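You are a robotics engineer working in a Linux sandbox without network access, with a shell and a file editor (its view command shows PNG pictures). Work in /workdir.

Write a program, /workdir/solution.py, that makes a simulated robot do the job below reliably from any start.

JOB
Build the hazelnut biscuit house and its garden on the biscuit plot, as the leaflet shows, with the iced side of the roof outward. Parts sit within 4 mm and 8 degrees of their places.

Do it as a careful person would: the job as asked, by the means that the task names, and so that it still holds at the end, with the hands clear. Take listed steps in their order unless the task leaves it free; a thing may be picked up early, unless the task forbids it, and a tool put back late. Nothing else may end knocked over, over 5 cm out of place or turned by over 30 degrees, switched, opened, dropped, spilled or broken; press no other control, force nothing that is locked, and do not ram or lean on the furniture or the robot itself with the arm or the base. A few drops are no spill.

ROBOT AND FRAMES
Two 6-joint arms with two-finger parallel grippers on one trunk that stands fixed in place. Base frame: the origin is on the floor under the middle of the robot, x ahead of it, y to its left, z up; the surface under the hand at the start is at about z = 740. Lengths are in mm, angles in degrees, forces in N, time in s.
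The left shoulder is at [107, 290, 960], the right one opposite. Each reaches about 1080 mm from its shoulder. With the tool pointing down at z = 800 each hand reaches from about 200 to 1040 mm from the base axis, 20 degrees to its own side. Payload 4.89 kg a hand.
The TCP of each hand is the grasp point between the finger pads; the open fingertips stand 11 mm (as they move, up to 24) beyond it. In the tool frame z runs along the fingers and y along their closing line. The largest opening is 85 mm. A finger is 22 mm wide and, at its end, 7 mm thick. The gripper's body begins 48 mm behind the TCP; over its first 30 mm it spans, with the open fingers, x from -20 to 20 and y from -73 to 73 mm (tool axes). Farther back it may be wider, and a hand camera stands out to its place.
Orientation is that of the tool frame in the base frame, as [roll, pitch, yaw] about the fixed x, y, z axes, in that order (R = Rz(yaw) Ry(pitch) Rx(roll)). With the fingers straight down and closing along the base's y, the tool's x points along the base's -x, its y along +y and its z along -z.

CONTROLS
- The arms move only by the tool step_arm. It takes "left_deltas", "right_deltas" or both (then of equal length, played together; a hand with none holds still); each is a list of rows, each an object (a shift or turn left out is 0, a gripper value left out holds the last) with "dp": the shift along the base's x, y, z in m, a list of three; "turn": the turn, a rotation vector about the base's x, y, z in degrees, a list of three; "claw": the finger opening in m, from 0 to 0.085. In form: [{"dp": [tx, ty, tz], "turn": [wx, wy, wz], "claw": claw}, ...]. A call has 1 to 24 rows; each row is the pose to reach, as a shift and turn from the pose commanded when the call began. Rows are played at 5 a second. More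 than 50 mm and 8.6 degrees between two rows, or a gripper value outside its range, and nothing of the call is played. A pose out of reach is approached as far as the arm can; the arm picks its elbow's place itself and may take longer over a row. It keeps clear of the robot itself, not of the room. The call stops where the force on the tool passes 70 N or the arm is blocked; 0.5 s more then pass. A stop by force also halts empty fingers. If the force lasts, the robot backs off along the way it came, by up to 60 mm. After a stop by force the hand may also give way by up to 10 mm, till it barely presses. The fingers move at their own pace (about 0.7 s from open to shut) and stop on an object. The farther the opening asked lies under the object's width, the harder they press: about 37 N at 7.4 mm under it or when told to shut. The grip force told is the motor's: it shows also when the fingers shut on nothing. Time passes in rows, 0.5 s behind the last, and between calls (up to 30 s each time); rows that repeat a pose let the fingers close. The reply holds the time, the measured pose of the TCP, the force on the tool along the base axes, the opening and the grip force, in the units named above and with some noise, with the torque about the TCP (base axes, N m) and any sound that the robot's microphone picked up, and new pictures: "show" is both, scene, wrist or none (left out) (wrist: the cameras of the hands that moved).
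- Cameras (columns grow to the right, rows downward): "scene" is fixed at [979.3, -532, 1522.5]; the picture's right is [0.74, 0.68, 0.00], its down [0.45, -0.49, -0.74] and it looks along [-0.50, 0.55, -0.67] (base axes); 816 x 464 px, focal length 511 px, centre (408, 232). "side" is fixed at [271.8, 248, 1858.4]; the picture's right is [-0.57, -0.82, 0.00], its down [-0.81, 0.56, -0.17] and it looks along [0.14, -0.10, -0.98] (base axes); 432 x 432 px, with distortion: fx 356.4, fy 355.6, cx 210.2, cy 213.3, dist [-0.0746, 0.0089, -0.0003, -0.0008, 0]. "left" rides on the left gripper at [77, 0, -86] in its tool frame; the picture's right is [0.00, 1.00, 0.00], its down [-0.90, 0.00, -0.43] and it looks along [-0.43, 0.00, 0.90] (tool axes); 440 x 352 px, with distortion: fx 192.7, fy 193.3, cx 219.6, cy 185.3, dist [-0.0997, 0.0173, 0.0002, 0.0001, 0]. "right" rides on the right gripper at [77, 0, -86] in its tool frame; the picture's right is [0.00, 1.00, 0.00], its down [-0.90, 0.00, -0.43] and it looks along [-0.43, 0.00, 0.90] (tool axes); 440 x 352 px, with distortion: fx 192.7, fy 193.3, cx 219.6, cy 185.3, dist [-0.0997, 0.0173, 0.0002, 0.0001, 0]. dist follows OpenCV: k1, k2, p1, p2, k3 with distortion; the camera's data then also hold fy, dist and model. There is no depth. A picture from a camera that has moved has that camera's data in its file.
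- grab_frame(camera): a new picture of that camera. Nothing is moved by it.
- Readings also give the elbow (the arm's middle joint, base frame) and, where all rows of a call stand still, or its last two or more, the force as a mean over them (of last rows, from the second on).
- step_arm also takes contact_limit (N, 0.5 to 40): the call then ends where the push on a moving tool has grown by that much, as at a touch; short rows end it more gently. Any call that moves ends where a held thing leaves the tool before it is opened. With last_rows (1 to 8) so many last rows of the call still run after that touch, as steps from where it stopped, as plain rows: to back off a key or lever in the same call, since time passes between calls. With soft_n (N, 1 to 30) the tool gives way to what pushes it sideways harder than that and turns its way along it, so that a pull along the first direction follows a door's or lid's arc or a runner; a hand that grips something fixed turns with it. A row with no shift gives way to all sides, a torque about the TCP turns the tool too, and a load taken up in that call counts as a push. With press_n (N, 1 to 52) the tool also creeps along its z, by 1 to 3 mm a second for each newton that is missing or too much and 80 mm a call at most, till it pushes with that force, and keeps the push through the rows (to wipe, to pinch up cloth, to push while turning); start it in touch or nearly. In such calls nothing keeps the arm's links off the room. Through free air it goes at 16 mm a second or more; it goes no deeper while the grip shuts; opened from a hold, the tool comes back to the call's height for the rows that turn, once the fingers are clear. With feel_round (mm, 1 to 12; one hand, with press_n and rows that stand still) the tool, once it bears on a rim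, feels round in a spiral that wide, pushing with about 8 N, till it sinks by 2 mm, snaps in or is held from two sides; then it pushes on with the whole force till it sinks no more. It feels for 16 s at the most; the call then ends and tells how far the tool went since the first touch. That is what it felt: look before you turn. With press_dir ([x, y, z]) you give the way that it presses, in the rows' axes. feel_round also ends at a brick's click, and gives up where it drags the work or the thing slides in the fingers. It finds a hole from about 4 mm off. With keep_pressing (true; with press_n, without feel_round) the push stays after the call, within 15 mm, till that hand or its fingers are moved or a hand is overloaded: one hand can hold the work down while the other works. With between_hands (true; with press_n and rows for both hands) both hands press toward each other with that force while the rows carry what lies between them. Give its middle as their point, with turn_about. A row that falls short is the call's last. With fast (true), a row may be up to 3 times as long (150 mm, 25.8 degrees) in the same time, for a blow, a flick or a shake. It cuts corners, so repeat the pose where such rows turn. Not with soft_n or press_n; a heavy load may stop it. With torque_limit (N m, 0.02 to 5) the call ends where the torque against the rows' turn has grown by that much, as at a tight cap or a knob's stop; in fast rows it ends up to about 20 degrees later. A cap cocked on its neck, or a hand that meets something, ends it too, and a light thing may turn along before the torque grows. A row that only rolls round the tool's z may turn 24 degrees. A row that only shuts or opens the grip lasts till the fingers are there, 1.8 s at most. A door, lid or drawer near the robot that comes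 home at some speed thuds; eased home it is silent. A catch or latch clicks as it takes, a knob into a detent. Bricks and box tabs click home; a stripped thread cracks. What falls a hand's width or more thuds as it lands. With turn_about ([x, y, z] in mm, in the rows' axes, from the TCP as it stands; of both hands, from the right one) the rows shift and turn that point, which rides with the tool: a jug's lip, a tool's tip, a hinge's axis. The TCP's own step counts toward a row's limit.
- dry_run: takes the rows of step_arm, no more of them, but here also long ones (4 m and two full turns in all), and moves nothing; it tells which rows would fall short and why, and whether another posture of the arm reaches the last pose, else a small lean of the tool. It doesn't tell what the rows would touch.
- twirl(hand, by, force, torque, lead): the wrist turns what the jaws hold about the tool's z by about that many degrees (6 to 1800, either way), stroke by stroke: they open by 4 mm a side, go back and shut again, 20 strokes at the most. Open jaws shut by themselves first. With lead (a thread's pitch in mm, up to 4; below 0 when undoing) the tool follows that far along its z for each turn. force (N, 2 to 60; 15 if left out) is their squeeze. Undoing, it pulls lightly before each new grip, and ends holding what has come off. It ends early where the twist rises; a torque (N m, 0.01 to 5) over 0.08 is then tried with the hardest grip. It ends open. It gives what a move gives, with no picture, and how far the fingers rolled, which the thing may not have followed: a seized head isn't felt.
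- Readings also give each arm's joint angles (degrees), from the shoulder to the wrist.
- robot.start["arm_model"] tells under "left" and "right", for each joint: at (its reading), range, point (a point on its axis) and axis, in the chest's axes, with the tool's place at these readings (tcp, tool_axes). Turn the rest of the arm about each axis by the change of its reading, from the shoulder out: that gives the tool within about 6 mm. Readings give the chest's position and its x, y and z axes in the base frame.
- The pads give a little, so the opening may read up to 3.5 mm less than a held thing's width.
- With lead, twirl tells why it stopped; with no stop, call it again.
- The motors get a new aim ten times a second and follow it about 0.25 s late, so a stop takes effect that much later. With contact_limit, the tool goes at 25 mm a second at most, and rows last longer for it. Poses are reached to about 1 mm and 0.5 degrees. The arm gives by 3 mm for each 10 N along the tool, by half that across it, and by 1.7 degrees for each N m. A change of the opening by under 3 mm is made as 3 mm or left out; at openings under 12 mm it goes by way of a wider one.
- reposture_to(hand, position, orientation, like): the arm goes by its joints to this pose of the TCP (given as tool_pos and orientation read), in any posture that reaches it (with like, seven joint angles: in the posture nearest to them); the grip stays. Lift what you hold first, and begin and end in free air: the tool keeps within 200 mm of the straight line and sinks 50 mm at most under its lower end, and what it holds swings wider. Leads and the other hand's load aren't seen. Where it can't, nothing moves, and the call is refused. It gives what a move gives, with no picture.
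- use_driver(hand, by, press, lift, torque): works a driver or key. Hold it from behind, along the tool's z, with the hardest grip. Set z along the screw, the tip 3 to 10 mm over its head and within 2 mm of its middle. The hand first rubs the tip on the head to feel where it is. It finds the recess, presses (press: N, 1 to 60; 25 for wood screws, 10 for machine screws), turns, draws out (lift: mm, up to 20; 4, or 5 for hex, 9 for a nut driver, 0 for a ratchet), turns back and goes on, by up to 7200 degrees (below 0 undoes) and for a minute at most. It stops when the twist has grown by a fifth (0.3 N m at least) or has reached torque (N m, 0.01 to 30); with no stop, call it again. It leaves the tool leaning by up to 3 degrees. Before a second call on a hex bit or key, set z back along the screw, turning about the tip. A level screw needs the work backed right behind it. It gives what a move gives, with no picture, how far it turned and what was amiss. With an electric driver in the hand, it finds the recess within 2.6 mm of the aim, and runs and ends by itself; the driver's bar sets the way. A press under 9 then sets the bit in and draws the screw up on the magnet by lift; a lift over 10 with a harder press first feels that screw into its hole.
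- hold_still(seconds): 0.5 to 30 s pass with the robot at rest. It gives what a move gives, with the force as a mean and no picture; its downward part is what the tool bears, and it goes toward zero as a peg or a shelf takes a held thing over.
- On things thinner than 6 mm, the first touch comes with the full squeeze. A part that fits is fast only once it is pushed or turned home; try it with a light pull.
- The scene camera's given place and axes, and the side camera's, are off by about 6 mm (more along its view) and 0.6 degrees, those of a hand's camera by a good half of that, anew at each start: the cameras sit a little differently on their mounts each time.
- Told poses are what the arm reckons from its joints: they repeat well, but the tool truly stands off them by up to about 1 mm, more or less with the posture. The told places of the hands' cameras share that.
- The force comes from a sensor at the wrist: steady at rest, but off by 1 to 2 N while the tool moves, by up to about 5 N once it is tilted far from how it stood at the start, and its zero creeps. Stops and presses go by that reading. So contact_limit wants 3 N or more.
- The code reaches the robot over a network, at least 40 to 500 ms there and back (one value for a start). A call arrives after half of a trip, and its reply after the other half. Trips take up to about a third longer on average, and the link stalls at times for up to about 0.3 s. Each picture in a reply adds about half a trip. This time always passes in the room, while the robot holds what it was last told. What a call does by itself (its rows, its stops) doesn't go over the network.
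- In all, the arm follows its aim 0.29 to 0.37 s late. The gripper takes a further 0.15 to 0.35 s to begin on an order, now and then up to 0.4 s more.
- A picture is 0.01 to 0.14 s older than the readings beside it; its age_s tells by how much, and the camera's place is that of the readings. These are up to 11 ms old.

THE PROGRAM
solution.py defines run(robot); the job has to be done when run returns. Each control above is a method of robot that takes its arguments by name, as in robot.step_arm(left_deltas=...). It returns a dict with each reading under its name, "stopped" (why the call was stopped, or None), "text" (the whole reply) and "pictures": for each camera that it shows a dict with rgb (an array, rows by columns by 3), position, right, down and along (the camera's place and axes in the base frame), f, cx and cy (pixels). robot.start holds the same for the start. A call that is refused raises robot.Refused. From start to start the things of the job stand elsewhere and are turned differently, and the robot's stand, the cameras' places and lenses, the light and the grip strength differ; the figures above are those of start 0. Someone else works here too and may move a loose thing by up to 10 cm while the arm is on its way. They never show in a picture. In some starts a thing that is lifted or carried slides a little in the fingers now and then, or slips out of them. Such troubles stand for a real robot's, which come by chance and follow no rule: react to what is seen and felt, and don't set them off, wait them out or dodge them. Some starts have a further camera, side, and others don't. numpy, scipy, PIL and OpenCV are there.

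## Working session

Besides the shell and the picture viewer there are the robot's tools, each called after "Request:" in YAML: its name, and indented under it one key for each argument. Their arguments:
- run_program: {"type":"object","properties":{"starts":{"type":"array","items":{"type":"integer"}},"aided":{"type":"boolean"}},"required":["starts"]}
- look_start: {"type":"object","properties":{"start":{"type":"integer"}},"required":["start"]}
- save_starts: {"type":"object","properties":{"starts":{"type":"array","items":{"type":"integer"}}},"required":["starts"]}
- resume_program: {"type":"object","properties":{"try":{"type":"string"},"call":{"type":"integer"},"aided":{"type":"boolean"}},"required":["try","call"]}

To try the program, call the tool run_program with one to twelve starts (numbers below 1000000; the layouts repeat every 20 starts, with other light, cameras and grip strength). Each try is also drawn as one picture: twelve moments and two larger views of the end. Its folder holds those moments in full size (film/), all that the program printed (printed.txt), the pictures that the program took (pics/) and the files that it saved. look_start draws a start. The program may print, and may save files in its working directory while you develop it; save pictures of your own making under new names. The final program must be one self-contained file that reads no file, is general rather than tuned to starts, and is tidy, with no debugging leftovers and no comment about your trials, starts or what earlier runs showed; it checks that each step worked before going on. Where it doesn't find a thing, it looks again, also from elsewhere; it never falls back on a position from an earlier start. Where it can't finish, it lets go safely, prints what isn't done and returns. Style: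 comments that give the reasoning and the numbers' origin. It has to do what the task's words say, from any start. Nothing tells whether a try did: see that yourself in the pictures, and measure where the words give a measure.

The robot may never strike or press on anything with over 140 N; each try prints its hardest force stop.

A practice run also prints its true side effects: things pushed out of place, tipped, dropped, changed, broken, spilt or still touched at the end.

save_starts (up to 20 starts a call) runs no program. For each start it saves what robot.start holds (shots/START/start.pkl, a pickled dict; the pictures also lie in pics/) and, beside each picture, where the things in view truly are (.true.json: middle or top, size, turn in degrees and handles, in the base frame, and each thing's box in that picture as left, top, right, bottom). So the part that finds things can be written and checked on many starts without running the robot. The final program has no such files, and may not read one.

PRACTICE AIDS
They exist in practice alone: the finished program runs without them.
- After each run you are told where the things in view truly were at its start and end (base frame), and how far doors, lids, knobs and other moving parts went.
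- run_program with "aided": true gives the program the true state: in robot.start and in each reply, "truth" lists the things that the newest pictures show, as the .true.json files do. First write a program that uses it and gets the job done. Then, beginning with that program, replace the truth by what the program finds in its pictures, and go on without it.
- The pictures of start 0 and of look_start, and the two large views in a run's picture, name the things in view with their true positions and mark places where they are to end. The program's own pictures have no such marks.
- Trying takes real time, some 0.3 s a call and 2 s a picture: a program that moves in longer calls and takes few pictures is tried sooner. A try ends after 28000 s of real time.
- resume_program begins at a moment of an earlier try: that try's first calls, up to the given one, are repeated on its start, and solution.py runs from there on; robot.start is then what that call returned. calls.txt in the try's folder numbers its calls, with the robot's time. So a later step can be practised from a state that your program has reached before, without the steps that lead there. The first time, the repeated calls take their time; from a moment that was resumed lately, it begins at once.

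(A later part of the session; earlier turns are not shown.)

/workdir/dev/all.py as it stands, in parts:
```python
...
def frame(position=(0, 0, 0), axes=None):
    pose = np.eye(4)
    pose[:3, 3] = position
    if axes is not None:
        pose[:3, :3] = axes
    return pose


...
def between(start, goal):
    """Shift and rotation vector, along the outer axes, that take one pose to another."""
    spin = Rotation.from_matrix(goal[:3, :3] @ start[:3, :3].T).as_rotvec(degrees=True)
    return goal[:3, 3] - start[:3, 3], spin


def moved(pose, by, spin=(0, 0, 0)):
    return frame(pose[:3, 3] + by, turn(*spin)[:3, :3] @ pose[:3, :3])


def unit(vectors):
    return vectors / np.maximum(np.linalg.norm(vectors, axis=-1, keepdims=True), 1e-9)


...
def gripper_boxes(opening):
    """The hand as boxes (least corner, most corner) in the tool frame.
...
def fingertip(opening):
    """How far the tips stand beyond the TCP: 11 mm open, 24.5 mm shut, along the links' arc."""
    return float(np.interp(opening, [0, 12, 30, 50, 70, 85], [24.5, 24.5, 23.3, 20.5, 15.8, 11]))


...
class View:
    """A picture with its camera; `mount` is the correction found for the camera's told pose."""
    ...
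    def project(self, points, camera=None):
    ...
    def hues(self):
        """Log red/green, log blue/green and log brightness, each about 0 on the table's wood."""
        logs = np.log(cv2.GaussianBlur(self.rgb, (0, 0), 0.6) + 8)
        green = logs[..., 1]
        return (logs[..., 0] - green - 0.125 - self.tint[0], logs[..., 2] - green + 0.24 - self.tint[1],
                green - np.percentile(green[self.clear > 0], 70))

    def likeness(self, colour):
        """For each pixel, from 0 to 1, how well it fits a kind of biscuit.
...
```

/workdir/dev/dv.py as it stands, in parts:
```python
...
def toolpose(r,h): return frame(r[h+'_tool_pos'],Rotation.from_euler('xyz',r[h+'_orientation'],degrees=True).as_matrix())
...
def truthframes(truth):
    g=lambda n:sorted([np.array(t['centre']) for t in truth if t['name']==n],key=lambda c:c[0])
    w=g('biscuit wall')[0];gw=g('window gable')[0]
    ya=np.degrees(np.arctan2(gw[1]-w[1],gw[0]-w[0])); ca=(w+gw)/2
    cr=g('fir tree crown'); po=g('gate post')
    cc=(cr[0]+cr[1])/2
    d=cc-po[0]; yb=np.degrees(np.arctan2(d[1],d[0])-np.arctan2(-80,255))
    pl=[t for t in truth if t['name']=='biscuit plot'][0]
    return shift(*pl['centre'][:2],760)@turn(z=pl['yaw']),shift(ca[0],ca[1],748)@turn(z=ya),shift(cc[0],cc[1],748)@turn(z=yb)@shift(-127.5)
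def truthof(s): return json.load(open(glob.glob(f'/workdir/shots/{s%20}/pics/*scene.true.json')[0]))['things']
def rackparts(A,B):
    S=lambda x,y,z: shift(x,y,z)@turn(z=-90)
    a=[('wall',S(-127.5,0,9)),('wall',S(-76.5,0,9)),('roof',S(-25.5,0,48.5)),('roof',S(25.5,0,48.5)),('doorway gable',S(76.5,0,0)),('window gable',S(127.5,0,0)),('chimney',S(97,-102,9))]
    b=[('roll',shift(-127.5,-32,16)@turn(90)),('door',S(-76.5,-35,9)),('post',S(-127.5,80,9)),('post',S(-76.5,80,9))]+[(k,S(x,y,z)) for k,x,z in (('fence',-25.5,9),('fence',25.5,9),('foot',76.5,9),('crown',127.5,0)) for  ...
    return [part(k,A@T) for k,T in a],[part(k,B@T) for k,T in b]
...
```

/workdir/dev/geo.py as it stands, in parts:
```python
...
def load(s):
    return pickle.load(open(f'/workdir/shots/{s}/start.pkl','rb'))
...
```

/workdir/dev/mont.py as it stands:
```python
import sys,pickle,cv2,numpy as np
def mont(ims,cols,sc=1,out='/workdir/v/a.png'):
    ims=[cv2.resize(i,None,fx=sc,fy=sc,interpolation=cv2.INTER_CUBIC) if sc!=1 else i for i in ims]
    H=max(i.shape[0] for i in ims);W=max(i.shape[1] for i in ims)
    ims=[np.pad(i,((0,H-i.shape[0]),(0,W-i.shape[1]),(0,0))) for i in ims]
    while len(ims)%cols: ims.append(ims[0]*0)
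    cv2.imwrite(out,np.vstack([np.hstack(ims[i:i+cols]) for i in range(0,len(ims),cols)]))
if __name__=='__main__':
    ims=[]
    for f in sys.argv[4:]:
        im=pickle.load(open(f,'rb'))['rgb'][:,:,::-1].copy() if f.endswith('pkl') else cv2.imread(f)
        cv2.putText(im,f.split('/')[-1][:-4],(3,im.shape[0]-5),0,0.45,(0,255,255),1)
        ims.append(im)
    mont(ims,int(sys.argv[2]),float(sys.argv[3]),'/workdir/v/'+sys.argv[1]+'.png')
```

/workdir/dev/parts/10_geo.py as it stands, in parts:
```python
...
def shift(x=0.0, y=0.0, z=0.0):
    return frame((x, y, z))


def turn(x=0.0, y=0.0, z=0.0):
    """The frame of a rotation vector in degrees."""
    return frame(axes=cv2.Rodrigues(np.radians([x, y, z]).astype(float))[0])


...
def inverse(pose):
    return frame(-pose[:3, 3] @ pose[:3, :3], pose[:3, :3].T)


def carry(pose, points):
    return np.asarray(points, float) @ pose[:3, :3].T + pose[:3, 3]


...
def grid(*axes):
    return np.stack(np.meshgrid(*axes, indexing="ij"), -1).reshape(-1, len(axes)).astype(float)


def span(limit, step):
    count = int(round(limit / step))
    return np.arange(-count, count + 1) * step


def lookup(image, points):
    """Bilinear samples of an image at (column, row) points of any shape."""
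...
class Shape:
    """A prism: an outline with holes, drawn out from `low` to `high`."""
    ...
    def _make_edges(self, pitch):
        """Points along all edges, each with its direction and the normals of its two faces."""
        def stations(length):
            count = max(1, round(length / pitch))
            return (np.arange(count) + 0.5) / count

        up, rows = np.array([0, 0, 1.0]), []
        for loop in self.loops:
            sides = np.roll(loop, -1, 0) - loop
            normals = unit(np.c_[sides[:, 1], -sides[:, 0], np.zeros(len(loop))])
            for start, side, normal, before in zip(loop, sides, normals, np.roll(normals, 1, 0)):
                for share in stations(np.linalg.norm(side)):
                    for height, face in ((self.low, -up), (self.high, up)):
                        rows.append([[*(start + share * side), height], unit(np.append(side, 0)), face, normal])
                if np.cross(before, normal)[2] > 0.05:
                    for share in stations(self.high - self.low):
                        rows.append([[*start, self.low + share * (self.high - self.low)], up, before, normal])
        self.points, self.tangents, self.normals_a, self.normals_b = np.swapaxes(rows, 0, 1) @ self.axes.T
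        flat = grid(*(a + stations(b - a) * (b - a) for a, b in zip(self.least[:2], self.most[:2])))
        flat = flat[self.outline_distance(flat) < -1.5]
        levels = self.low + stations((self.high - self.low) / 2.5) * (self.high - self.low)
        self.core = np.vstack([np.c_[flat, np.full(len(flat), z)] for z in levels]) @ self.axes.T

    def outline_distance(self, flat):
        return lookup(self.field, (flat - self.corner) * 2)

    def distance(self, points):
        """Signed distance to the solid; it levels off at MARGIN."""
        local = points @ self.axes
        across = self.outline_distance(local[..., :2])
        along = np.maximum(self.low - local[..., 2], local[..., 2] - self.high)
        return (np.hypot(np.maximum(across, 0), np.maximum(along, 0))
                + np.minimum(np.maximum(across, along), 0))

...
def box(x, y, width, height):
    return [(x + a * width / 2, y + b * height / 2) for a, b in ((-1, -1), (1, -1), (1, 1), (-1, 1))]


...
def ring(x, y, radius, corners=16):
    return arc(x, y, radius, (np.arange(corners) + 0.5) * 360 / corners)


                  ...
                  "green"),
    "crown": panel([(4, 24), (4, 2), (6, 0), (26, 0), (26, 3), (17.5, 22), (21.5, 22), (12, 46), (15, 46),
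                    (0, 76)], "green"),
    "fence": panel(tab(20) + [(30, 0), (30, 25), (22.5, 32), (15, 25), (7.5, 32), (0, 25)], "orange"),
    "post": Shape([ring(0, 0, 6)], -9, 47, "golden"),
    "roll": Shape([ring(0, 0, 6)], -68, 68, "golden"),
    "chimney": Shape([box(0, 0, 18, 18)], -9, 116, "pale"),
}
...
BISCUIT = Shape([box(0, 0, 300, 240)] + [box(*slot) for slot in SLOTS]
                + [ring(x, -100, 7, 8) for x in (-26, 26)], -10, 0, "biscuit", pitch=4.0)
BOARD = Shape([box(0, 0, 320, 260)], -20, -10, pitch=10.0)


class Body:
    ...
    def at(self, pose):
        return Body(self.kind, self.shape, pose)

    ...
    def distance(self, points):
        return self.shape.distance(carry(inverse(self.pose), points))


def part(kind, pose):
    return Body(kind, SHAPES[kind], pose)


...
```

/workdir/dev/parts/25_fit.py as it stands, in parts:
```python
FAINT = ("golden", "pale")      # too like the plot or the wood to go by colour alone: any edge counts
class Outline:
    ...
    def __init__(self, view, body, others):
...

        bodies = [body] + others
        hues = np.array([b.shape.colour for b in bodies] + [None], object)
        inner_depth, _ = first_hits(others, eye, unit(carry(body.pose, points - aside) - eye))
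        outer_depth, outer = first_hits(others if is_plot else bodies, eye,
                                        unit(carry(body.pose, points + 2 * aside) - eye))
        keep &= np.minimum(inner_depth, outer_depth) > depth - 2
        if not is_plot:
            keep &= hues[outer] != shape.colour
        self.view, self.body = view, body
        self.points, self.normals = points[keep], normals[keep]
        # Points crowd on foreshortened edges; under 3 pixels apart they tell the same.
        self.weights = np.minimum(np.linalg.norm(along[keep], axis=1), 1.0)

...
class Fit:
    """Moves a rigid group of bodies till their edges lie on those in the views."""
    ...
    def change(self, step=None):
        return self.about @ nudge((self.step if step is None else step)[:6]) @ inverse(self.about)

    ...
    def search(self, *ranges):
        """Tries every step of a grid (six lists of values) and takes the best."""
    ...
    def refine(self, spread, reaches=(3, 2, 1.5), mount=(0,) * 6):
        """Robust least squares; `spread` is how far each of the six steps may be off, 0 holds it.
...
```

View /workdir/v/a.png

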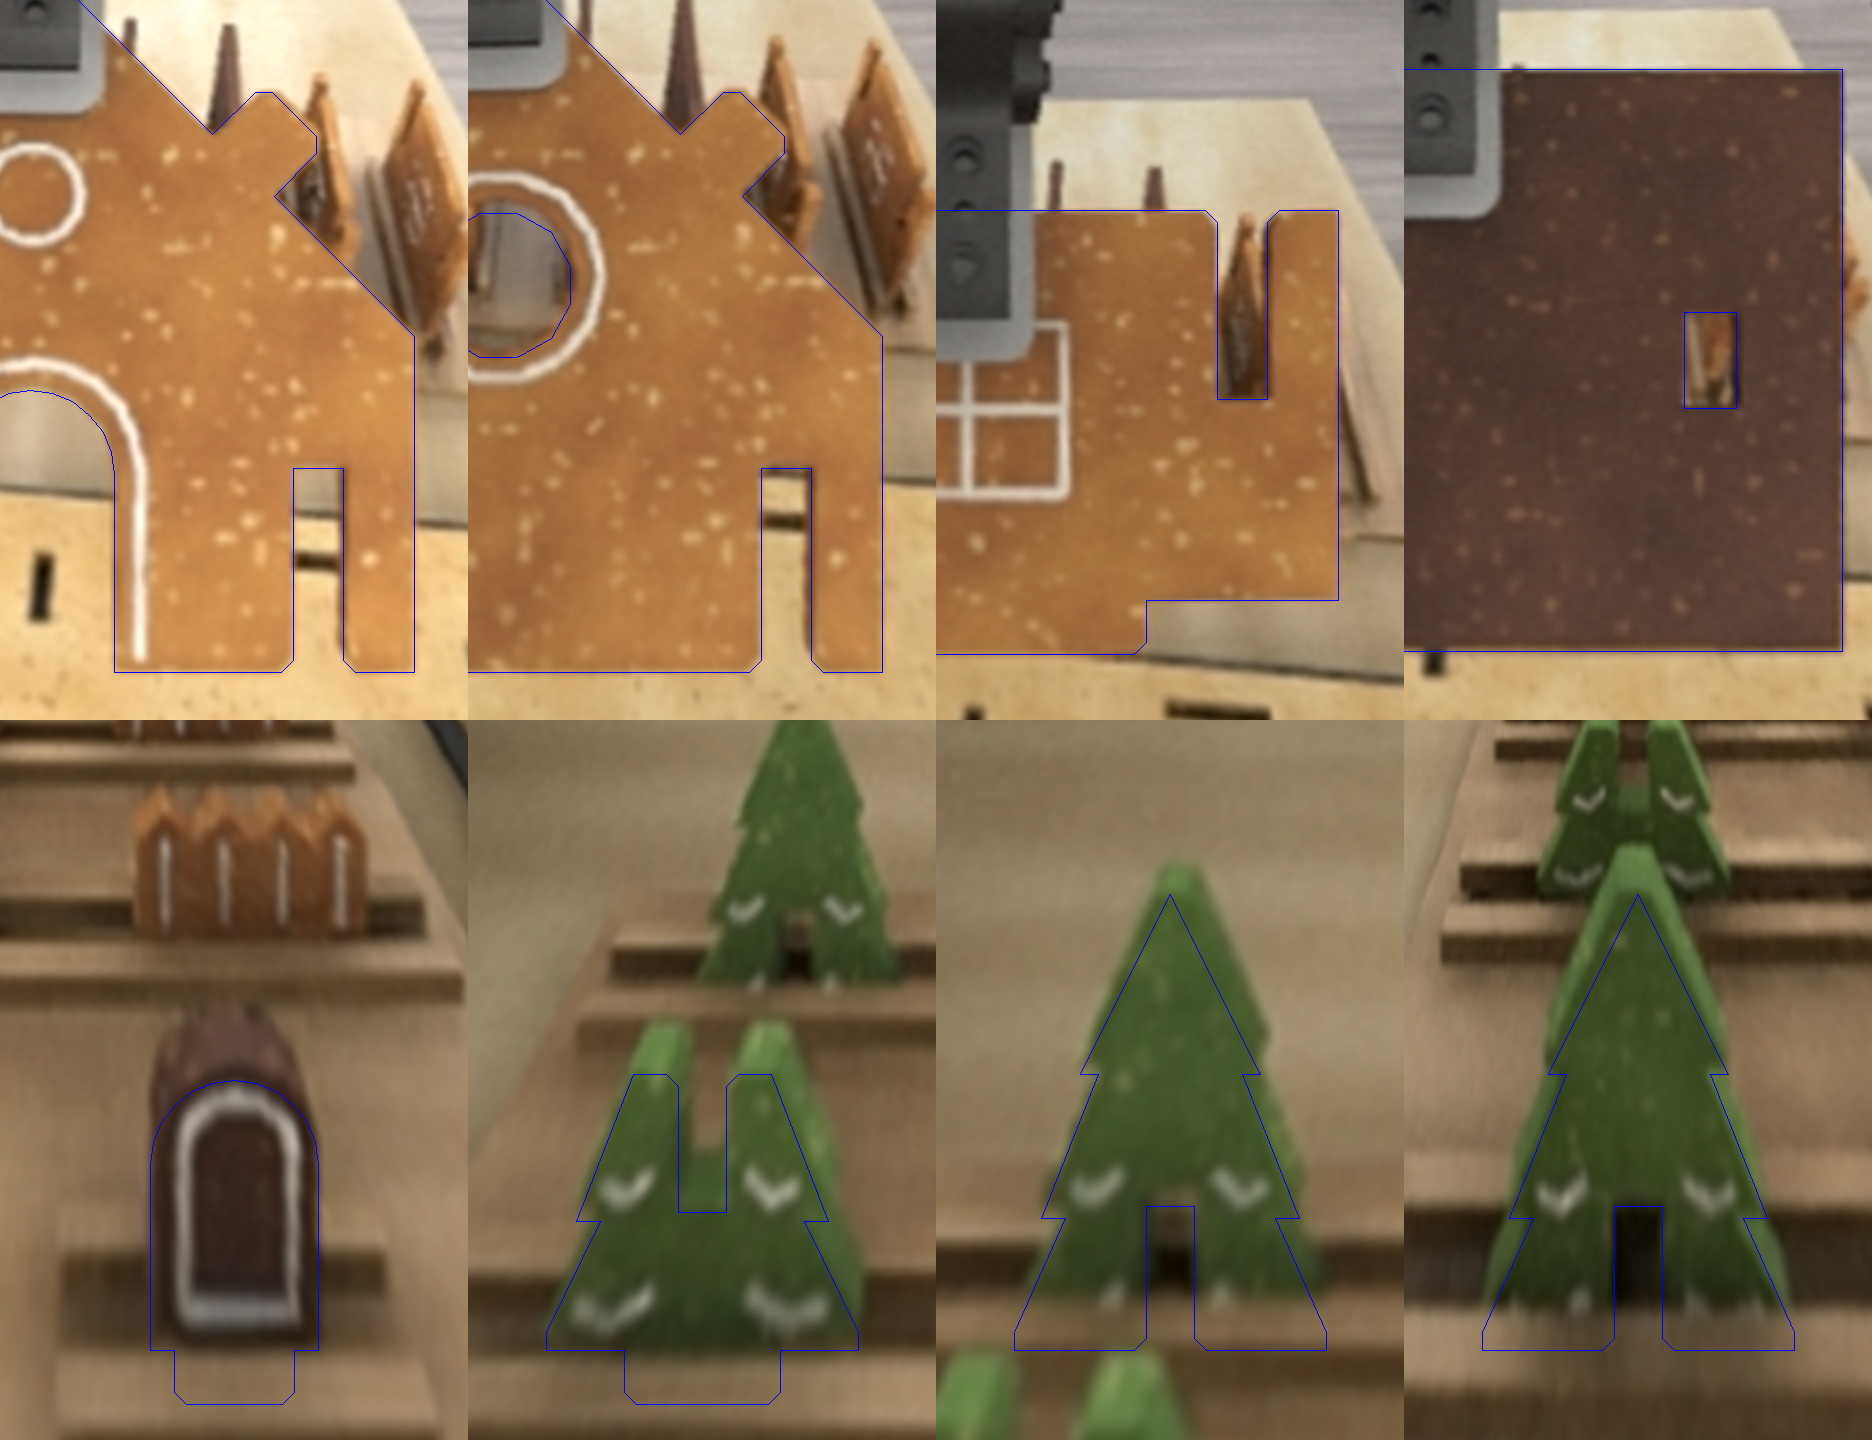

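```bash
cd /workdir/dev; python3 - <<'EOF'
s=open('parts/10_geo.py').read()
s=s.replace("""(15, 46),
                    (0, 76)], "green")""","""(15, 46),
                    (2, 76)], "green")""")
s=s.replace('Shape([ring(0, 0, 6)], -68, 68, "golden")','Shape([ring(0, 0, 6)], -64, 64, "golden")')
s=s.replace('-9, 116, "pale"','-9, 121, "pale"').replace('-9, 47, "golden"','-9, 46, "golden"')
s=s.replace('''BOARD = Shape([box(0, 0, 320, 260)], -20, -10, pitch=10.0)
''','''BOARD = Shape([box(0, 0, 320, 260)], -20, -10, pitch=8.0)
''')
s=s.replace('''        flat = flat[self.outline_distance(flat) < -1.5]
        levels = self.low + stations((self.high - self.low) / 2.5) * (self.high - self.low)
        self.core = np.vstack([np.c_[flat, np.full(len(flat), z)] for z in levels]) @ self.axes.T
''','''        flat = flat[self.outline_distance(flat) < -1]
        levels = self.low + stations((self.high - self.low) / 2.5) * (self.high - self.low)
        self.core = np.vstack([np.c_[flat, np.full(len(flat), z)] for z in levels]) @ self.axes.T
''')
open('parts/10_geo.py','w').write(s)
s=open('parts/25_fit.py').read()
s=s.replace('''            keep &= hues[outer] != shape.colour
''','''            # The shadows between the racks' rails look like biscuit, so edges there are left out.
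            keep &= (hues[outer] != shape.colour) & (hues[outer] != "rail")
''')
open('parts/25_fit.py','w').write(s)
EOF
cat > parts/30_world.py <<'EOF'

# ----------------------------------------------------------------------------- the kit

def rails(x, y, length):
    return [Shape([box(x + side * 7, y, 5, length)], 0, 8, "rail", pitch=5.0) for side in (-1, 1)]


def in_row(x, y, z):
    return shift(x, y, z) @ turn(z=-90)


# A rack's frame lies on its floor, 8 mm over the table, with x across its rows.  Each rack
# is listed as the parts that it is packed with and the wood that it is made of.
RACKS = [
    ([("wall", in_row(-127.5, 0, 9)), ("wall", in_row(-76.5, 0, 9)),
      ("roof", in_row(-25.5, 0, 48.5)), ("roof", in_row(25.5, 0, 48.5)),
      ("doorway gable", in_row(76.5, 0, 0)), ("window gable", in_row(127.5, 0, 0)),
      ("chimney", in_row(100, -100, 9))],
     [Shape([box(0, -24, 306, 212)], -8, 0, pitch=8.0), Shape([ring(100, -100, 18, 8)], 0, 10, "rail", pitch=5.0)]
     + [rail for x in np.arange(-127.5, 128, 51) for rail in rails(x, 0, 140)]),
    ([("roll", shift(-127.5, -30, 16) @ turn(90)), ("door", in_row(-76.5, -30, 9)),
      ("post", in_row(-127.5, 80, 9)), ("post", in_row(-76.5, 80, 9))]
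     + [(kind, in_row(x, y, z)) for y in (-50, 50)
        for kind, x, z in (("fence", -25.5, 9), ("fence", 25.5, 9), ("foot", 76.5, 9), ("crown", 127.5, 0))],
     [Shape([box(0, 0, 306, 218)], -8, 0, pitch=8.0)] + rails(-76.5, -30, 60)
     + [Shape([ring(x, 80, 12, 8)], 0, 10, "rail", pitch=5.0) for x in (-127.5, -76.5)]
     + [Shape([box(-127.5, y, 20, 8)], 0, 14, "rail", pitch=5.0) for y in (-65, 5)]
     + [rail for x in np.arange(-25.5, 128, 51) for rail in rails(x, 0, 200)])]


# ----------------------------------------------------------------------------- finding things

TABLE_AREA = ((260, 900), (-640, 640))      # x and y within the arms' reach


def sweep(views, pattern, height, area=TABLE_AREA, count=4):
    """The best poses of a pattern that stands level at a height, over all places and headings.

    The pattern is a list of (colour, points, weight).  Each colour's likeness is mapped onto
    level grids, so that the score of all places at once is a sum of shifted slices.
    """
    cell, pad = 4.0, 56
    xs, ys = (np.arange(low - pad * cell, high + pad * cell, cell) for low, high in area)
    flat, layers = grid(xs, ys), {}

    def layer(colour, level):
        if (colour, level) not in layers:
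            total, seen = 0.0, 0.0
            for view in views:
                pixels = view.project(np.c_[flat, np.full(len(flat), height + level)])
                clear = lookup(view.clear, pixels)
                total, seen = total + clear * lookup(view.likeness(colour), pixels), seen + clear
            unseen = 0.8 if colour == "biscuit" else 0.0       # the wood is nearly as bright
            mean = (total + 0.05 * unseen) / (seen + 0.05)
            layers[colour, level] = cv2.blur(mean.reshape(len(xs), len(ys)).astype(np.float32), (2, 2))
        return layers[colour, level]

    best = np.full((len(xs) - 2 * pad, len(ys) - 2 * pad), -np.inf, np.float32)
    heading = np.zeros_like(best)
    for yaw in np.arange(-180, 180, 3.0):
        score = np.zeros_like(best)
        for colour, points, weight in pattern:
            total = np.zeros_like(best)
            for x, y, z in carry(turn(z=yaw), points):
                i, j = pad + round(x / cell + 0.5), pad + round(y / cell + 0.5)
                total += layer(colour, 8 * round(z / 8))[i:i + best.shape[0], j:j + best.shape[1]]
            score += total * (weight / len(points))
        heading[score > best] = yaw
        best = np.maximum(best, score)
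    peaks = np.argwhere(best == maximum_filter(best, 11))
    peaks = peaks[np.argsort(-best[tuple(peaks.T)])][:count]
    return [shift(xs[pad + i], ys[pad + j], height) @ turn(z=heading[i, j]) for i, j in peaks]


def thinned(points, count):
    return points[np.random.default_rng(0).permutation(len(points))[:count]]


def plot_pattern():
    """Dark in the slots and on the board's rim, bright beside them."""
    flat = grid(span(168, 2), span(138, 2))
    edge = BISCUIT.outline_distance(flat)
    inside = (abs(flat) < (148, 118)).all(1)
    points = np.c_[flat, np.zeros(len(flat))]
    return [("biscuit", thinned(points[(edge > 2) & inside], 40), -1.0),
            ("biscuit", thinned(points[(abs(edge - 4) < 2) & ~inside], 50), -1.0),
            ("biscuit", thinned(points[abs(edge + 8) < 2], 70), 2.0)]


def parts_pattern(bodies):
    """Each colour where the parts have it, and not in the air over and around them."""
    pattern = []
    for colour in sorted({body.shape.colour for body in bodies} - set(FAINT)):
        own = [body for body in bodies if body.shape.colour == colour]
        points = np.vstack([thinned(carry(body.pose, body.shape.core), 16) for body in own])
        around = np.vstack([points + (x, y, 0) for x in (-60, 0, 60) for y in (-60, 0, 60)])
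        around = around[(np.min([body.distance(around) for body in own], 0) > 35)
                        & (np.linalg.norm(around[:, :2], axis=1) < 215)]
        pattern += [(colour, points, 1.0), (colour, thinned(around, 30), -0.5)]
    return pattern


def locate(views, bodies, pattern, height, others=(), area=TABLE_AREA):
    """Where a level group of bodies, given in its own frame, stands: (pose, support)."""
    results = []
    for guess in sweep(views, pattern, height, area):
        for start in (guess, guess @ turn(z=180)):
            fit = Fit(views, [b.at(start @ b.pose) for b in bodies], others, start)
            fit.search(span(12, 3), span(12, 3), [0], [0], [0], span(4.5, 1.5))
            fit.refine((5, 5, 2, 0, 0, 2), (3, 2))
            results.append((fit.change() @ start, fit.support * min(1.0, fit.seen / 150), fit.support * fit.seen))
    return max(results, key=lambda result: result[1])[:2]

EOF
cat > t6.py <<'EOF'
from dv import *
def sview(st,h):
    return View(st['pictures'][h],np.eye(4),[(toolpose(st,h),85)])
def err(T,U): d=inverse(U)@T; return np.r_[d[:3,3],np.degrees(np.arctan2(d[1,0],d[0,0]))].round(1)
for s in range(0,20):
    st=pickle.load(open(f'/workdir/shots/{s}/start.pkl','rb')); P,A,B=truthframes(truthof(s))
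    vs=[sview(st,h) for h in('left','right')]
    t=time.time(); T,sup=locate(vs,[Body('plot',BISCUIT,np.eye(4))],plot_pattern(),760); o=f'{s} plot {err(T,P)} {sup:.2f} {time.time()-t:.1f}s'
    for (ps,_),R in zip(RACKS,(A,B)):
        b=[part(*p) for p in ps]; b=[x for x in b if x.shape.colour not in FAINT]
        t=time.time(); T,sup=locate(vs,b,parts_pattern(b),748); o+=f' | {err(T,R)} {sup:.2f} {time.time()-t:.1f}s'
    print(o)
EOF
python3 t6.py
```

```text
0 plot [-3.9  1.  -3.4  0.3] 0.77 0.7s | [ 4.8 -0.4 -5.7 -0.1] 0.65 1.4s | [ 2.2 -2.  -1.1 -0.1] 0.75 1.5s
1 plot [-0.3 -1.6  0.4  0.4] 0.82 0.7s | [-0.2 -1.   1.9 -0. ] 0.73 1.4s | [-0.8  1.6  3.4  0.3] 0.51 1.6s
2 plot [ 3.6  1.   4.4 -0.3] 0.52 0.8s | [ 0.6  6.6 -2.3  0.1] 0.69 1.5s | [ 0.6  3.   4.9 -0.4] 0.50 1.6s
3 plot [-0.6  0.3 -1.  -0.2] 0.59 0.8s | [ 0.5  0.3 -1.6 -0.1] 0.65 1.6s | [-0.9 -4.9  1.4  0.2] 0.57 1.7s
4 plot [ 2.2  3.5 -0.9 -0.1] 0.87 0.7s | [-1.5 -3.2 -2.6 -0.1] 0.76 1.4s | [-1.1 -1.4  2.1  0.3] 0.77 1.6s
5 plot [ 1.6  1.6 -4.   0.6] 0.75 0.8s | [ 3.4  1.6 -5.3  0.4] 0.67 1.5s | [ 1.4  1.  -1.  -0. ] 0.56 1.7s
6 plot [-2.1  0.2  0.4  0.2] 0.55 0.8s | [-0.2  0.5  1.3  0.1] 0.76 1.5s | [-4.2 -4.1 -0.   0.5] 0.51 1.7s
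7 plot [-0.7  1.4  5.5 -0.1] 0.58 0.7s | [ 0.9 -0.1  5.5  0. ] 0.70 1.5s | [-5.1  0.7  2.1 -0.1] 0.55 1.6s
8 plot [-3.1 -2.  -1.   0.2] 0.78 0.7s | [-3.5  2.5  0.4 -0.3] 0.58 1.5s | [-0.4  4.5  0.8 -0. ] 0.69 1.7s
9 plot [ 0.1  4.7 -0.6 -0.4] 0.59 0.9s | [ 3.1 -0.8 -2.9 -0.7] 0.72 1.7s | [ 4.6 -6.7 -2.2 -0.1] 0.57 2.0s
10 plot [ 4.9 -3.7 -5.3  0.1] 0.80 1.1s | [-3.6 -4.  -4.4 -0.1] 0.73 1.7s | [-2.   0.2  1.5 -0.2] 0.54 1.9s
11 plot [ 1.9  0.8 -1.6 -0.2] 0.94 0.8s | [ 1.4 -3.3 -0.1  0. ] 0.58 1.6s | [-0.5 -3.   0.7  0.1] 0.72 1.7s
12 plot [ 3.4 -2.9  3.1 -0.1] 0.76 0.7s | [-3.5  0.5  1.3 -0.3] 0.69 1.5s | [ 0.6  7.9  1.3 -0.7] 0.36 1.6s
13 plot [-1.4 -0.7  5.4  0.3] 0.79 0.8s | [-0.1  2.2  3.   0.1] 0.63 1.6s | [ 1.9 -3.1  1.1 -0.1] 0.59 1.6s
14 plot [ 1.2 -5.3  1.3  0.1] 0.78 0.8s | [-2.9 -0.9  0.4  0.2] 0.68 1.5s | [-6.8  0.4  1.6  0.4] 0.41 1.7s
15 plot [ 3.4  5.4 -1.6 -0.2] 0.68 0.7s | [ 1.6 -3.5 -3.9 -0.4] 0.78 1.5s | [ 4.  -7.2 -0.9  2. ] 0.40 1.7s
16 plot [ 2.6  0.2 -0.1  0.3] 0.95 0.8s | [ 0.5 -1.8 -3.  -0. ] 0.68 1.6s | [ 0.9 -2.1 -0.3 -0.2] 0.72 1.7s
17 plot [-2.3 -6.   2.6  0.5] 0.82 0.8s | [-4.2  1.   1.6  0.3] 0.72 1.7s | [-4.8  3.5  3.5 -0.1] 0.61 1.7s
18 plot [ 7.7  3.5 -0.1  0.3] 0.56 0.8s | [-4.4  7.3 -3.1 -0.3] 0.70 1.6s | [-2.8  0.2  2.3 -0. ] 0.66 1.8s
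19 plot [ 0.4  7.3 -5.8 -0.1] 0.73 0.7s | [ 5.2 -1.1 -3.8 -0.3] 0.73 1.6s | [ 1.1 -1.6  2.7 -0. ] 0.71 1.6s
```

```bash
cd /workdir/dev; df -h /workdir | tail -1; cat > parts/40_arm.py <<'EOF'

# ----------------------------------------------------------------------------- the arms

DOWN = frame(axes=np.diag([-1.0, 1.0, -1.0]))
CAMERA = frame((77, 0, -86), np.array([[0, 1, 0], [-0.9026, 0, -0.4306], [-0.4306, 0, 0.9026]]).T)
ROW_TIME = 0.2
TURN_SPEED = 40.0       # degrees a second, just under the 8.6 that a row may turn


class Trouble(Exception):
    """A step went wrong in a way that looking and trying again may mend."""


class Dropped(Trouble):
    pass


def stance_poses(stances):
    """Tool poses of stances: place, lean (a level rotation vector) and heading."""
    stances = np.atleast_2d(stances)
    zero = np.zeros(len(stances))
    spin = (Rotation.from_rotvec(np.c_[stances[:, 3:5], zero], degrees=True)
            * Rotation.from_rotvec(np.c_[zero, zero, stances[:, 5]], degrees=True))
    poses = np.tile(np.eye(4), (len(stances), 1, 1))
    poses[:, :3, :3], poses[:, :3, 3] = spin.as_matrix() @ DOWN[:3, :3], stances[:, :3]
    return poses


def paced(stances, speed):
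    """Rows along a line of stances: easing in and out, and slow at bends, which the arm would cut."""
    def lengths(line):
        steps = np.diff(line, axis=0)
        spin = np.linalg.norm(steps[:, 3:5], axis=1) + abs(steps[:, 5])
        return steps, np.maximum(np.linalg.norm(steps[:, :3], axis=1), spin * speed / TURN_SPEED)

    def resampled(line, marks, at):
        return np.array([np.interp(at, marks, column) for column in line.T]).T

    stances = np.asarray(stances, float)
    run = np.append(0, np.cumsum(lengths(stances)[1] + 1e-6))
    dense = resampled(stances, run, np.linspace(0, run[-1], int(run[-1] / 3) + 3))
    steps, length = lengths(dense)
    heading = steps[:, :3] / np.maximum(length, 1e-6)[:, None]
    bend = np.linalg.norm(np.diff(heading, axis=0), axis=1)
    limit = np.minimum(speed, np.r_[30, 60 / np.maximum(bend, 1e-3), 30])
    run = np.append(0, np.cumsum(length))
    limit = np.sqrt(np.min(limit[None] ** 2 + 2 * 500 * abs(run[:, None] - run[None]), axis=1))
    time = np.append(0, np.cumsum(2 * length / (limit[1:] + limit[:-1]) + 1e-9))
    return list(stance_poses(resampled(dense, time, np.linspace(0, time[-1], int(time[-1] / ROW_TIME) + 2)[1:])))


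class Hand:
    """One arm with its gripper and camera.  All moves are reckoned from the measured pose."""

    def __init__(self, robot, side, readings):
        self.robot, self.side, self.readings = robot, side, readings
        self.sign = 1 if side == "left" else -1
        self.mount, self.tint = np.eye(4), (0.0, 0.0)
        self.load = None                            # the held part, posed in the tool frame
        self.least_width = 0.0
        model = robot.start["arm_model"][side]
        self.real = [k for k, axis in enumerate(model["axis"]) if any(axis)]
        self.at, self.ranges, self.pivots, self.axes = (
            np.array(model[key], float)[self.real] for key in ("at", "range", "point", "axis"))
        self.chest = frame(readings["chest position"], np.array(readings["chest axes"], float).T)
        self.tool = frame(model["tcp"], np.array(model["tool_axes"], float).T)

    @property
    def pose(self):
        axes = Rotation.from_euler("xyz", self.readings[self.side + "_orientation"], degrees=True).as_matrix()
        return frame(self.readings[self.side + "_tool_pos"], axes)

    @property
    def opening(self):
        return self.readings[self.side + "_gripper_width"]

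    @property
    def squeeze(self):
        return self.readings[self.side + "_gripper_force"]

    @property
    def joints(self):
        return np.array(self.readings[self.side + "_joint angles"], float)[self.real]

    def chain(self, joints):
        """The tool's pose, and a point on each joint's axis with that axis."""
        pose, pivots, axes = self.chest, [], []
        for pivot, axis, angle in zip(self.pivots, self.axes, joints - self.at):
            pivots.append(carry(pose, pivot))
            axes.append(pose[:3, :3] @ axis)
            spin = turn(*(axis * angle))
            pose = pose @ frame(pivot - spin[:3, :3] @ pivot, spin[:3, :3])
        return pose @ self.tool, np.array(pivots), np.array(axes)

    def solve(self, pose):
        """Joint angles for a pose in the start's posture, or None if they come near a limit."""
        joints = self.at.copy()
        for _ in range(30):
            tool, pivots, axes = self.chain(joints)
            spin = cv2.Rodrigues(pose[:3, :3] @ tool[:3, :3].T)[0].ravel()
            miss = np.append((pose[:3, 3] - tool[:3, 3]) / 300, spin)
            if abs(miss).max() < 0.004:
                joints[5] = (joints[5] + 180) % 360 - 180
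                inside = (joints > self.ranges[:, 0] + 8).all() and (joints < self.ranges[:, 1] - 8).all()
                # The arm is unsteady with the elbow stretched or the wrist's axes in line.
                return joints if inside and 20 < joints[2] < 145 and 22 < abs(joints[4]) < 158 else None
            slopes = np.hstack([np.cross(axes, tool[:3, 3] - pivots) / 300, axes]).T
            step = np.degrees(np.linalg.solve(slopes.T @ slopes + 1e-3 * np.eye(6), slopes.T @ miss))
            joints = joints + step / max(1.0, abs(step[:5]).max() / 25, abs(step[5]) / 60)
        return None

    def links(self, joints):
        """Points along the arm from the elbow to the gripper; the links are about 50 mm in radius."""
        tool, pivots, _ = self.chain(joints)
        corners = [*pivots[2:5], pivots[5] - 100 * tool[:3, 2], pivots[5]]
        return np.vstack([np.linspace(a, b, int(np.linalg.norm(b - a) / 35) + 2)
                          for a, b in zip(corners, corners[1:])])

    def stance(self, pose=None):
        """A pose as a stance, its heading counted so that the last joint stays off its stop."""
        joints = self.joints if pose is None else self.solve(pose)
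        if joints is None:
            raise Trouble("out of reach")
        pose = self.pose if pose is None else pose
        axis = np.cross([0, 0, 1], -pose[:3, 2])
        lean = unit(axis) * np.degrees(np.arctan2(np.linalg.norm(axis), -pose[2, 2]))
        level = turn(*-lean) @ pose @ DOWN
        heading, near = np.degrees(np.arctan2(level[1, 0], level[0, 0])), self.sign * (joints[5] - joints[0])
        return np.r_[pose[:3, 3], lean[:2], near + (heading - near + 180) % 360 - 180]

    def follow(self, poses, claw=None, **options):
        """Plays rows; False if a touch or an overload ended them."""
        for first in range(0, len(poses), 24):
            rows = []
            for pose in poses[first:first + 24]:
                by, spin = between(self.pose, pose)
                rows.append({"dp": (by / 1000).tolist(), "turn": spin.tolist()})
                if claw is not None:
                    rows[-1]["claw"] = float(claw) / 1000
            self.readings.update(self.robot.step_arm(**{self.side + "_deltas": rows}, **options))
            stopped = self.readings["stopped"]
            if self.load is not None and ("left the tool" in str(stopped) or self.opening < self.least_width):
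                kind, self.load = self.load.kind, None
                raise Dropped(f"the {kind} slipped out of the fingers")
            if stopped:
                return False
        return True

    def along(self, stances, speed, claw=None):
        rows = paced(stances, speed)
        if not self.follow(rows + rows[-1:], claw):
            raise Trouble("the arm was stopped on its way")
        if np.linalg.norm(between(self.pose, rows[-1])[0]) > 6:
            raise Trouble("the arm fell short")

    def straight(self, *poses, speed=100.0, claw=None):
        self.along([self.stance()] + [self.stance(pose) for pose in poses], speed, claw)

    def feel(self, goal, speed=10.0, limit=4.0):
        """Goes straight toward a pose till it touches something; True if it got there untouched.

        A stop takes 0.3 s and the arm pushes back with 3.3 N a millimetre, so each 10 mm/s
        may add 10 N to the limit.
        """
        start = self.pose
        by, spin = between(start, goal)
        count = int(max(np.linalg.norm(by) / (speed * ROW_TIME), np.linalg.norm(spin) / 2)) + 1
        rows = [moved(start, by * k / count, spin * k / count) for k in range(1, count + 1)]
        for first in range(0, count, 24):
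            if not self.follow(rows[first:first + 24], contact_limit=limit):
                return False
        return True

    def fingers(self, claw):
        if self.load is not None and claw > self.opening:
            self.load = None
        self.follow([self.pose] * 2, claw)

    def view(self, picture=None):
        picture = picture or self.robot.grab_frame(camera=self.side)["pictures"][self.side]
        return View(picture, self.mount, [(self.pose, self.opening)], self.tint)


def viewpoint(target, distance, heading=0.0, lean=(0, 0), above=18.0):
    """The tool pose that has a target in the clear upper part of its camera's picture."""
    pose = stance_poses([0, 0, 0, *lean, heading])[0]
    sight = carry(pose @ CAMERA @ turn(above), [0, 0, distance])
    return moved(pose, np.asarray(target) - sight)

EOF
cat > parts/50_plan.py <<'EOF'

# ----------------------------------------------------------------------------- keeping clear

def gripper_points(opening):
    """Points on the edges of the hand's boxes, about 9 mm apart."""
    points = []
    for least, most in gripper_boxes(opening):
        axes = [np.linspace(a, b, int((b - a) / 9) + 2) for a, b in zip(least, most)]
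        lattice = grid(*axes)
        points.append(lattice[((lattice == least) | (lattice == most)).sum(1) >= 2])
    return np.vstack(points)


class Obstacles:
    """What stands on the table, for testing poses and for planning ways over it."""

    CELL = 3.0
    CORNER = np.array([0.0, -900.0])

    def __init__(self, bodies, table):
        self.bodies, self.table = bodies, table
        self.points = np.vstack([carry(b.pose, b.shape.points) for b in bodies])

    def clearance(self, tool, opening):
        """The least gap between the hand and anything else, up to 20 mm; below 0 they overlap."""
        boxes = gripper_boxes(opening)
        corners = carry(tool, np.vstack([grid(*zip(*corners)) for corners in boxes]))
        gap = min(20.0, corners[:, 2].min() - self.table)
        local = carry(inverse(tool), self.points)
        local = local[(abs(local - (22, 0, -62)) < (100, 90, 108)).all(1)]
        if len(local):
            outside = np.maximum(boxes[:, :1] - local, local - boxes[:, 1:])
            gap = min(gap, (np.linalg.norm(np.maximum(outside, 0), axis=2) + np.minimum(outside.max(2), 0)).min())
        for body in self.bodies:
            if np.linalg.norm(body.centre - tool[:3, 3]) < body.shape.radius + 130:
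                gap = min(gap, body.distance(corners).min())
        return float(gap)

    def arm_clear(self, links):
        low = links[links[:, 2] < self.points[:, 2].max() + 65]
        return not len(low) or (low[:, 2].min() > self.table + 70
                                and np.linalg.norm(low[:, None] - self.points[::3], axis=2).min() > 65)

    def cells(self, points):
        index = ((points[..., :2] - self.CORNER) / self.CELL).astype(int)
        return np.clip(index[..., 0], 0, 399), np.clip(index[..., 1], 0, 599)

    def heights(self, margin):
        """The height of the highest thing within a margin of each place."""
        heights = np.full((400, 600), self.table, np.float32)
        points = np.vstack([self.points] + [carry(b.pose, b.shape.core) for b in self.bodies])
        for body in self.bodies:
            if body.shape.radius > 150:             # boards: their points lie too far apart to cover them
                top = carry(body.pose, np.c_[body.shape.loops[0], np.full(4, body.shape.high)] @ body.shape.axes.T)
                if np.ptp(top[:, 2]) < 5:
                    cv2.fillConvexPoly(heights, np.c_[self.cells(top)[::-1]].astype(np.int32), float(top[:, 2].max()))
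        np.maximum.at(heights, self.cells(points), points[:, 2])
        size = 2 * round(margin / self.CELL) + 1
        return cv2.dilate(heights, cv2.getStructuringElement(cv2.MORPH_ELLIPSE, (size, size)))

    def over(self, stances, cloud, heights, gap):
        """The stances raised till a cloud of tool points clears the heights, climbing 1 in 1 at most."""
        poses = stance_poses(stances)
        points = cloud @ np.swapaxes(poses[:, :3, :3], 1, 2) + poses[:, None, :3, 3]
        need = stances[:, 2] + np.maximum((heights[self.cells(points)] + gap - points[..., 2]).max(1), 0)
        steps = np.diff(stances, axis=0)
        run = np.append(0, np.cumsum(np.linalg.norm(steps[:, :2], axis=1) + np.linalg.norm(steps[:, 3:], axis=1) / 2))
        raised = stances.copy()
        raised[:, 2] = (need[None] - abs(run[:, None] - run[None])).max(1)
        return raised, points + (raised - stances)[:, None, :3]

    def free_way(self, start, goal, opening):
        """A way for an empty hand: straight, and 20 mm over everything."""
        count = int(np.linalg.norm(goal[:2] - start[:2]) / 8 + np.linalg.norm(goal[3:] - start[3:]) / 4) + 2
        raised, _ = self.over(np.linspace(start, goal, count), gripper_points(opening), self.heights(15), 20)
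        return np.vstack([start, raised, goal])

    def low_way(self, start, goal, load, opening, safe):
        """A way for a hand with a part: short and low, over the boards and not over other parts.

        A part that slips out then only topples where it can be picked up again.  `safe` is
        the outline of the boards; the table ends soon beyond it on the robot's side.
        """
        own = thinned(carry(load.pose, load.shape.points), 150)
        cloud, heights = np.vstack([own, gripper_points(opening)]), self.heights(8)
        crowd = self.heights(24) > self.table + 32
        inside = np.zeros(heights.shape, np.uint8)
        cv2.fillConvexPoly(inside, cv2.convexHull(np.c_[self.cells(safe)[::-1]].astype(np.int32)), 1)
        hazard = 2.0 * crowd + 4 * np.exp(-cv2.distanceTransform(inside, cv2.DIST_L2, 3) * self.CELL / 25)

        def way(corners, turning, count):
            run = np.append(0, np.cumsum(np.linalg.norm(np.diff(corners, axis=0), axis=1) + 1e-3))
            share = np.linspace(0, 1, count)
            turned = np.clip((share - turning[0]) / (turning[1] - turning[0]), 0, 1)
            stances = start + turned[:, None] * (goal - start)
            stances[:, :2] = np.array([np.interp(share * run[-1], run, c) for c in corners.T]).T
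            stances[1:-1, 2] = self.table
            return self.over(stances, cloud, heights, 9)

        def cost(choice):
            stances, points = way(*choice, 36)
            steps, points = np.diff(stances, axis=0), points[1:, :len(own)]
            time = np.maximum(np.linalg.norm(steps[:, :3], axis=1), 4 * np.linalg.norm(steps[:, 3:], axis=1))
            risk = 1 + (points[..., 2].min(1) - self.table) / 40 + hazard[self.cells(points)].mean(1)
            return time @ risk + (stances[0, 2] - start[2] + stances[-1, 2] - goal[2]) * risk.max()

        lane = unit(stance_poses(start)[0, :2, 0])
        lane *= np.sign(lane @ (goal - start)[:2])
        exits = [start[:2] + lane * length for length in (0, 70, 140, 210)]
        entries = [goal[:2]] + [goal[:2] + offset for radius in (80, 170) for offset in ring(0, 0, radius, 8)]
        ways = [np.array([start[:2], a, b, goal[:2]]) for a in exits for b in entries]
        ways = sorted(ways, key=lambda corners: cost((corners, (0.3, 0.9))))[:8]
        best = min(itertools.product(ways, [(0, 1), (0.3, 0.9), (0.2, 0.6), (0.5, 1), (0, 0.4)]), key=cost)
        return np.vstack([start, way(*best, 140)[0], goal])


# ----------------------------------------------------------------------------- grasps

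SHUT_TIP = fingertip(7)


class Grasp:
    """A hold on a part: `pose` is the tool's pose in the part's frame."""

    def __init__(self, pose, width, merit):
        self.pose, self.width, self.merit = pose, width, merit


def from_top(level, offset=0.0, lean=0.0):
    """The tool pose that pinches a standing part by its faces, with the tips at a level."""
    return shift(offset, 0, level) @ turn(y=lean) @ DOWN @ shift(z=-SHUT_TIP)


# Levels of the fingertips on each part, the deepest and so the firmest first.
TIP_LEVELS = {"wall": (28, 35, 42), "doorway gable": (80, 87, 94), "window gable": (80, 87, 94),
              "door": (12, 19, 26), "foot": (8, 15), "crown": (49, 52), "fence": (6, 12), "post": (12, 20),
              "chimney": (88, 95, 102)}
WIDTHS = {"post": 12.0, "roll": 12.0, "chimney": 18.0}


def placing_grasps(kind, shallow):
    """The holds by which a part can be put in its place."""
    width = WIDTHS.get(kind, 7.0)
    if kind == "roll":                              # the tips must stay over the roof's edges
        return [Grasp(turn(y=-90) @ from_top(-4), width, 0)]
    if kind == "roof":                              # only one face is iced, so the camera's side is a choice
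        return [Grasp(from_top(48.5 - (16 if shallow else 30)) @ turn(z=flip), width, 0) for flip in (0, 180)]
    return [Grasp(from_top(level, 0, lean), width, -rank - abs(lean) / 6)
            for rank, level in enumerate(TIP_LEVELS[kind])
            for lean in ((0, -12, 12, -22, 22) if kind == "door" else (0,))]


def symmetries(body):
    """The turns that leave a part as it was."""
    if body.kind == "roof":
        return [np.eye(4), turn(y=180)]
    if body.kind == "roll":                         # of its many, those two that have its x upmost
        up = body.pose[2, :3]
        upright = turn(z=np.degrees(np.arctan2(-up[1], -up[0])))
        return [upright, upright @ turn(180)]
    return [turn(z=angle) for angle in range(0, 360, {"post": 45, "chimney": 90}.get(body.kind, 180))]


# ----------------------------------------------------------------------------- the leaflet's steps

class Step:
    """A part's place on the plot, and how it gets there.

    It goes in along `way_out`, first touching `entry` mm from `release`, where it is let go.
    """

    def __init__(self, name, kind, place, entry=9.0, way_out=(0, 0, 1), release=None):
        self.name, self.kind, self.place, self.entry = name, kind, place, entry
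        self.way_out = unit(np.array(way_out, float))
        self.release = place if release is None else release


def roof_step(name, side, last):
    """A roof panel lies on the gables' 45 degree edges, its iced face (+y) outward.

    The last one has no room for a finger under its top edge.  It is set on the pegs with
    that edge 16 mm up (10.5 degrees about the gables' eave corners) and then let down.
    """
    place = shift(side * 35.5, 15, 84.5) @ turn(z=-90 * side) @ turn(45) @ shift(y=3.5)
    tipped = place @ shift(0, -3.5, -39.1) @ turn(-10.5) @ shift(0, 3.5, 40.3)
    return Step(name, "roof", place, 6.0 if last else 12.0, (side, 0, 1), tipped if last else None)


LENGTHWISE = turn(z=90)
STEPS = [
    Step("left wall", "wall", shift(-48, 15) @ LENGTHWISE), Step("right wall", "wall", shift(48, 15) @ LENGTHWISE),
    Step("doorway gable", "doorway gable", shift(0, -31), 65), Step("window gable", "window gable", shift(0, 61), 65),
    Step("door", "door", shift(-20, -51) @ LENGTHWISE),
    roof_step("left roof panel", -1, False), roof_step("right roof panel", 1, True),
    Step("ridge roll", "roll", shift(0, 15, 126) @ turn(90), 0, release=shift(0, 15, 129) @ turn(90)),
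    Step("chimney", "chimney", shift(32, 100)),
    Step("left fir foot", "foot", shift(-112, 60)), Step("right fir foot", "foot", shift(112, 60)),
    Step("left fir crown", "crown", shift(-112, 60) @ LENGTHWISE, 46),
    Step("right fir crown", "crown", shift(112, 60) @ LENGTHWISE, 46),
    Step("left side fence", "fence", shift(-132, -35) @ LENGTHWISE),
    Step("right side fence", "fence", shift(132, -35) @ LENGTHWISE),
    Step("left front fence", "fence", shift(-85, -100)), Step("right front fence", "fence", shift(85, -100)),
    Step("left gate post", "post", shift(-26, -100)), Step("right gate post", "post", shift(26, -100))]

EOF
```

```text
/dev/vda        252G  2.3G   79G   3% /
```

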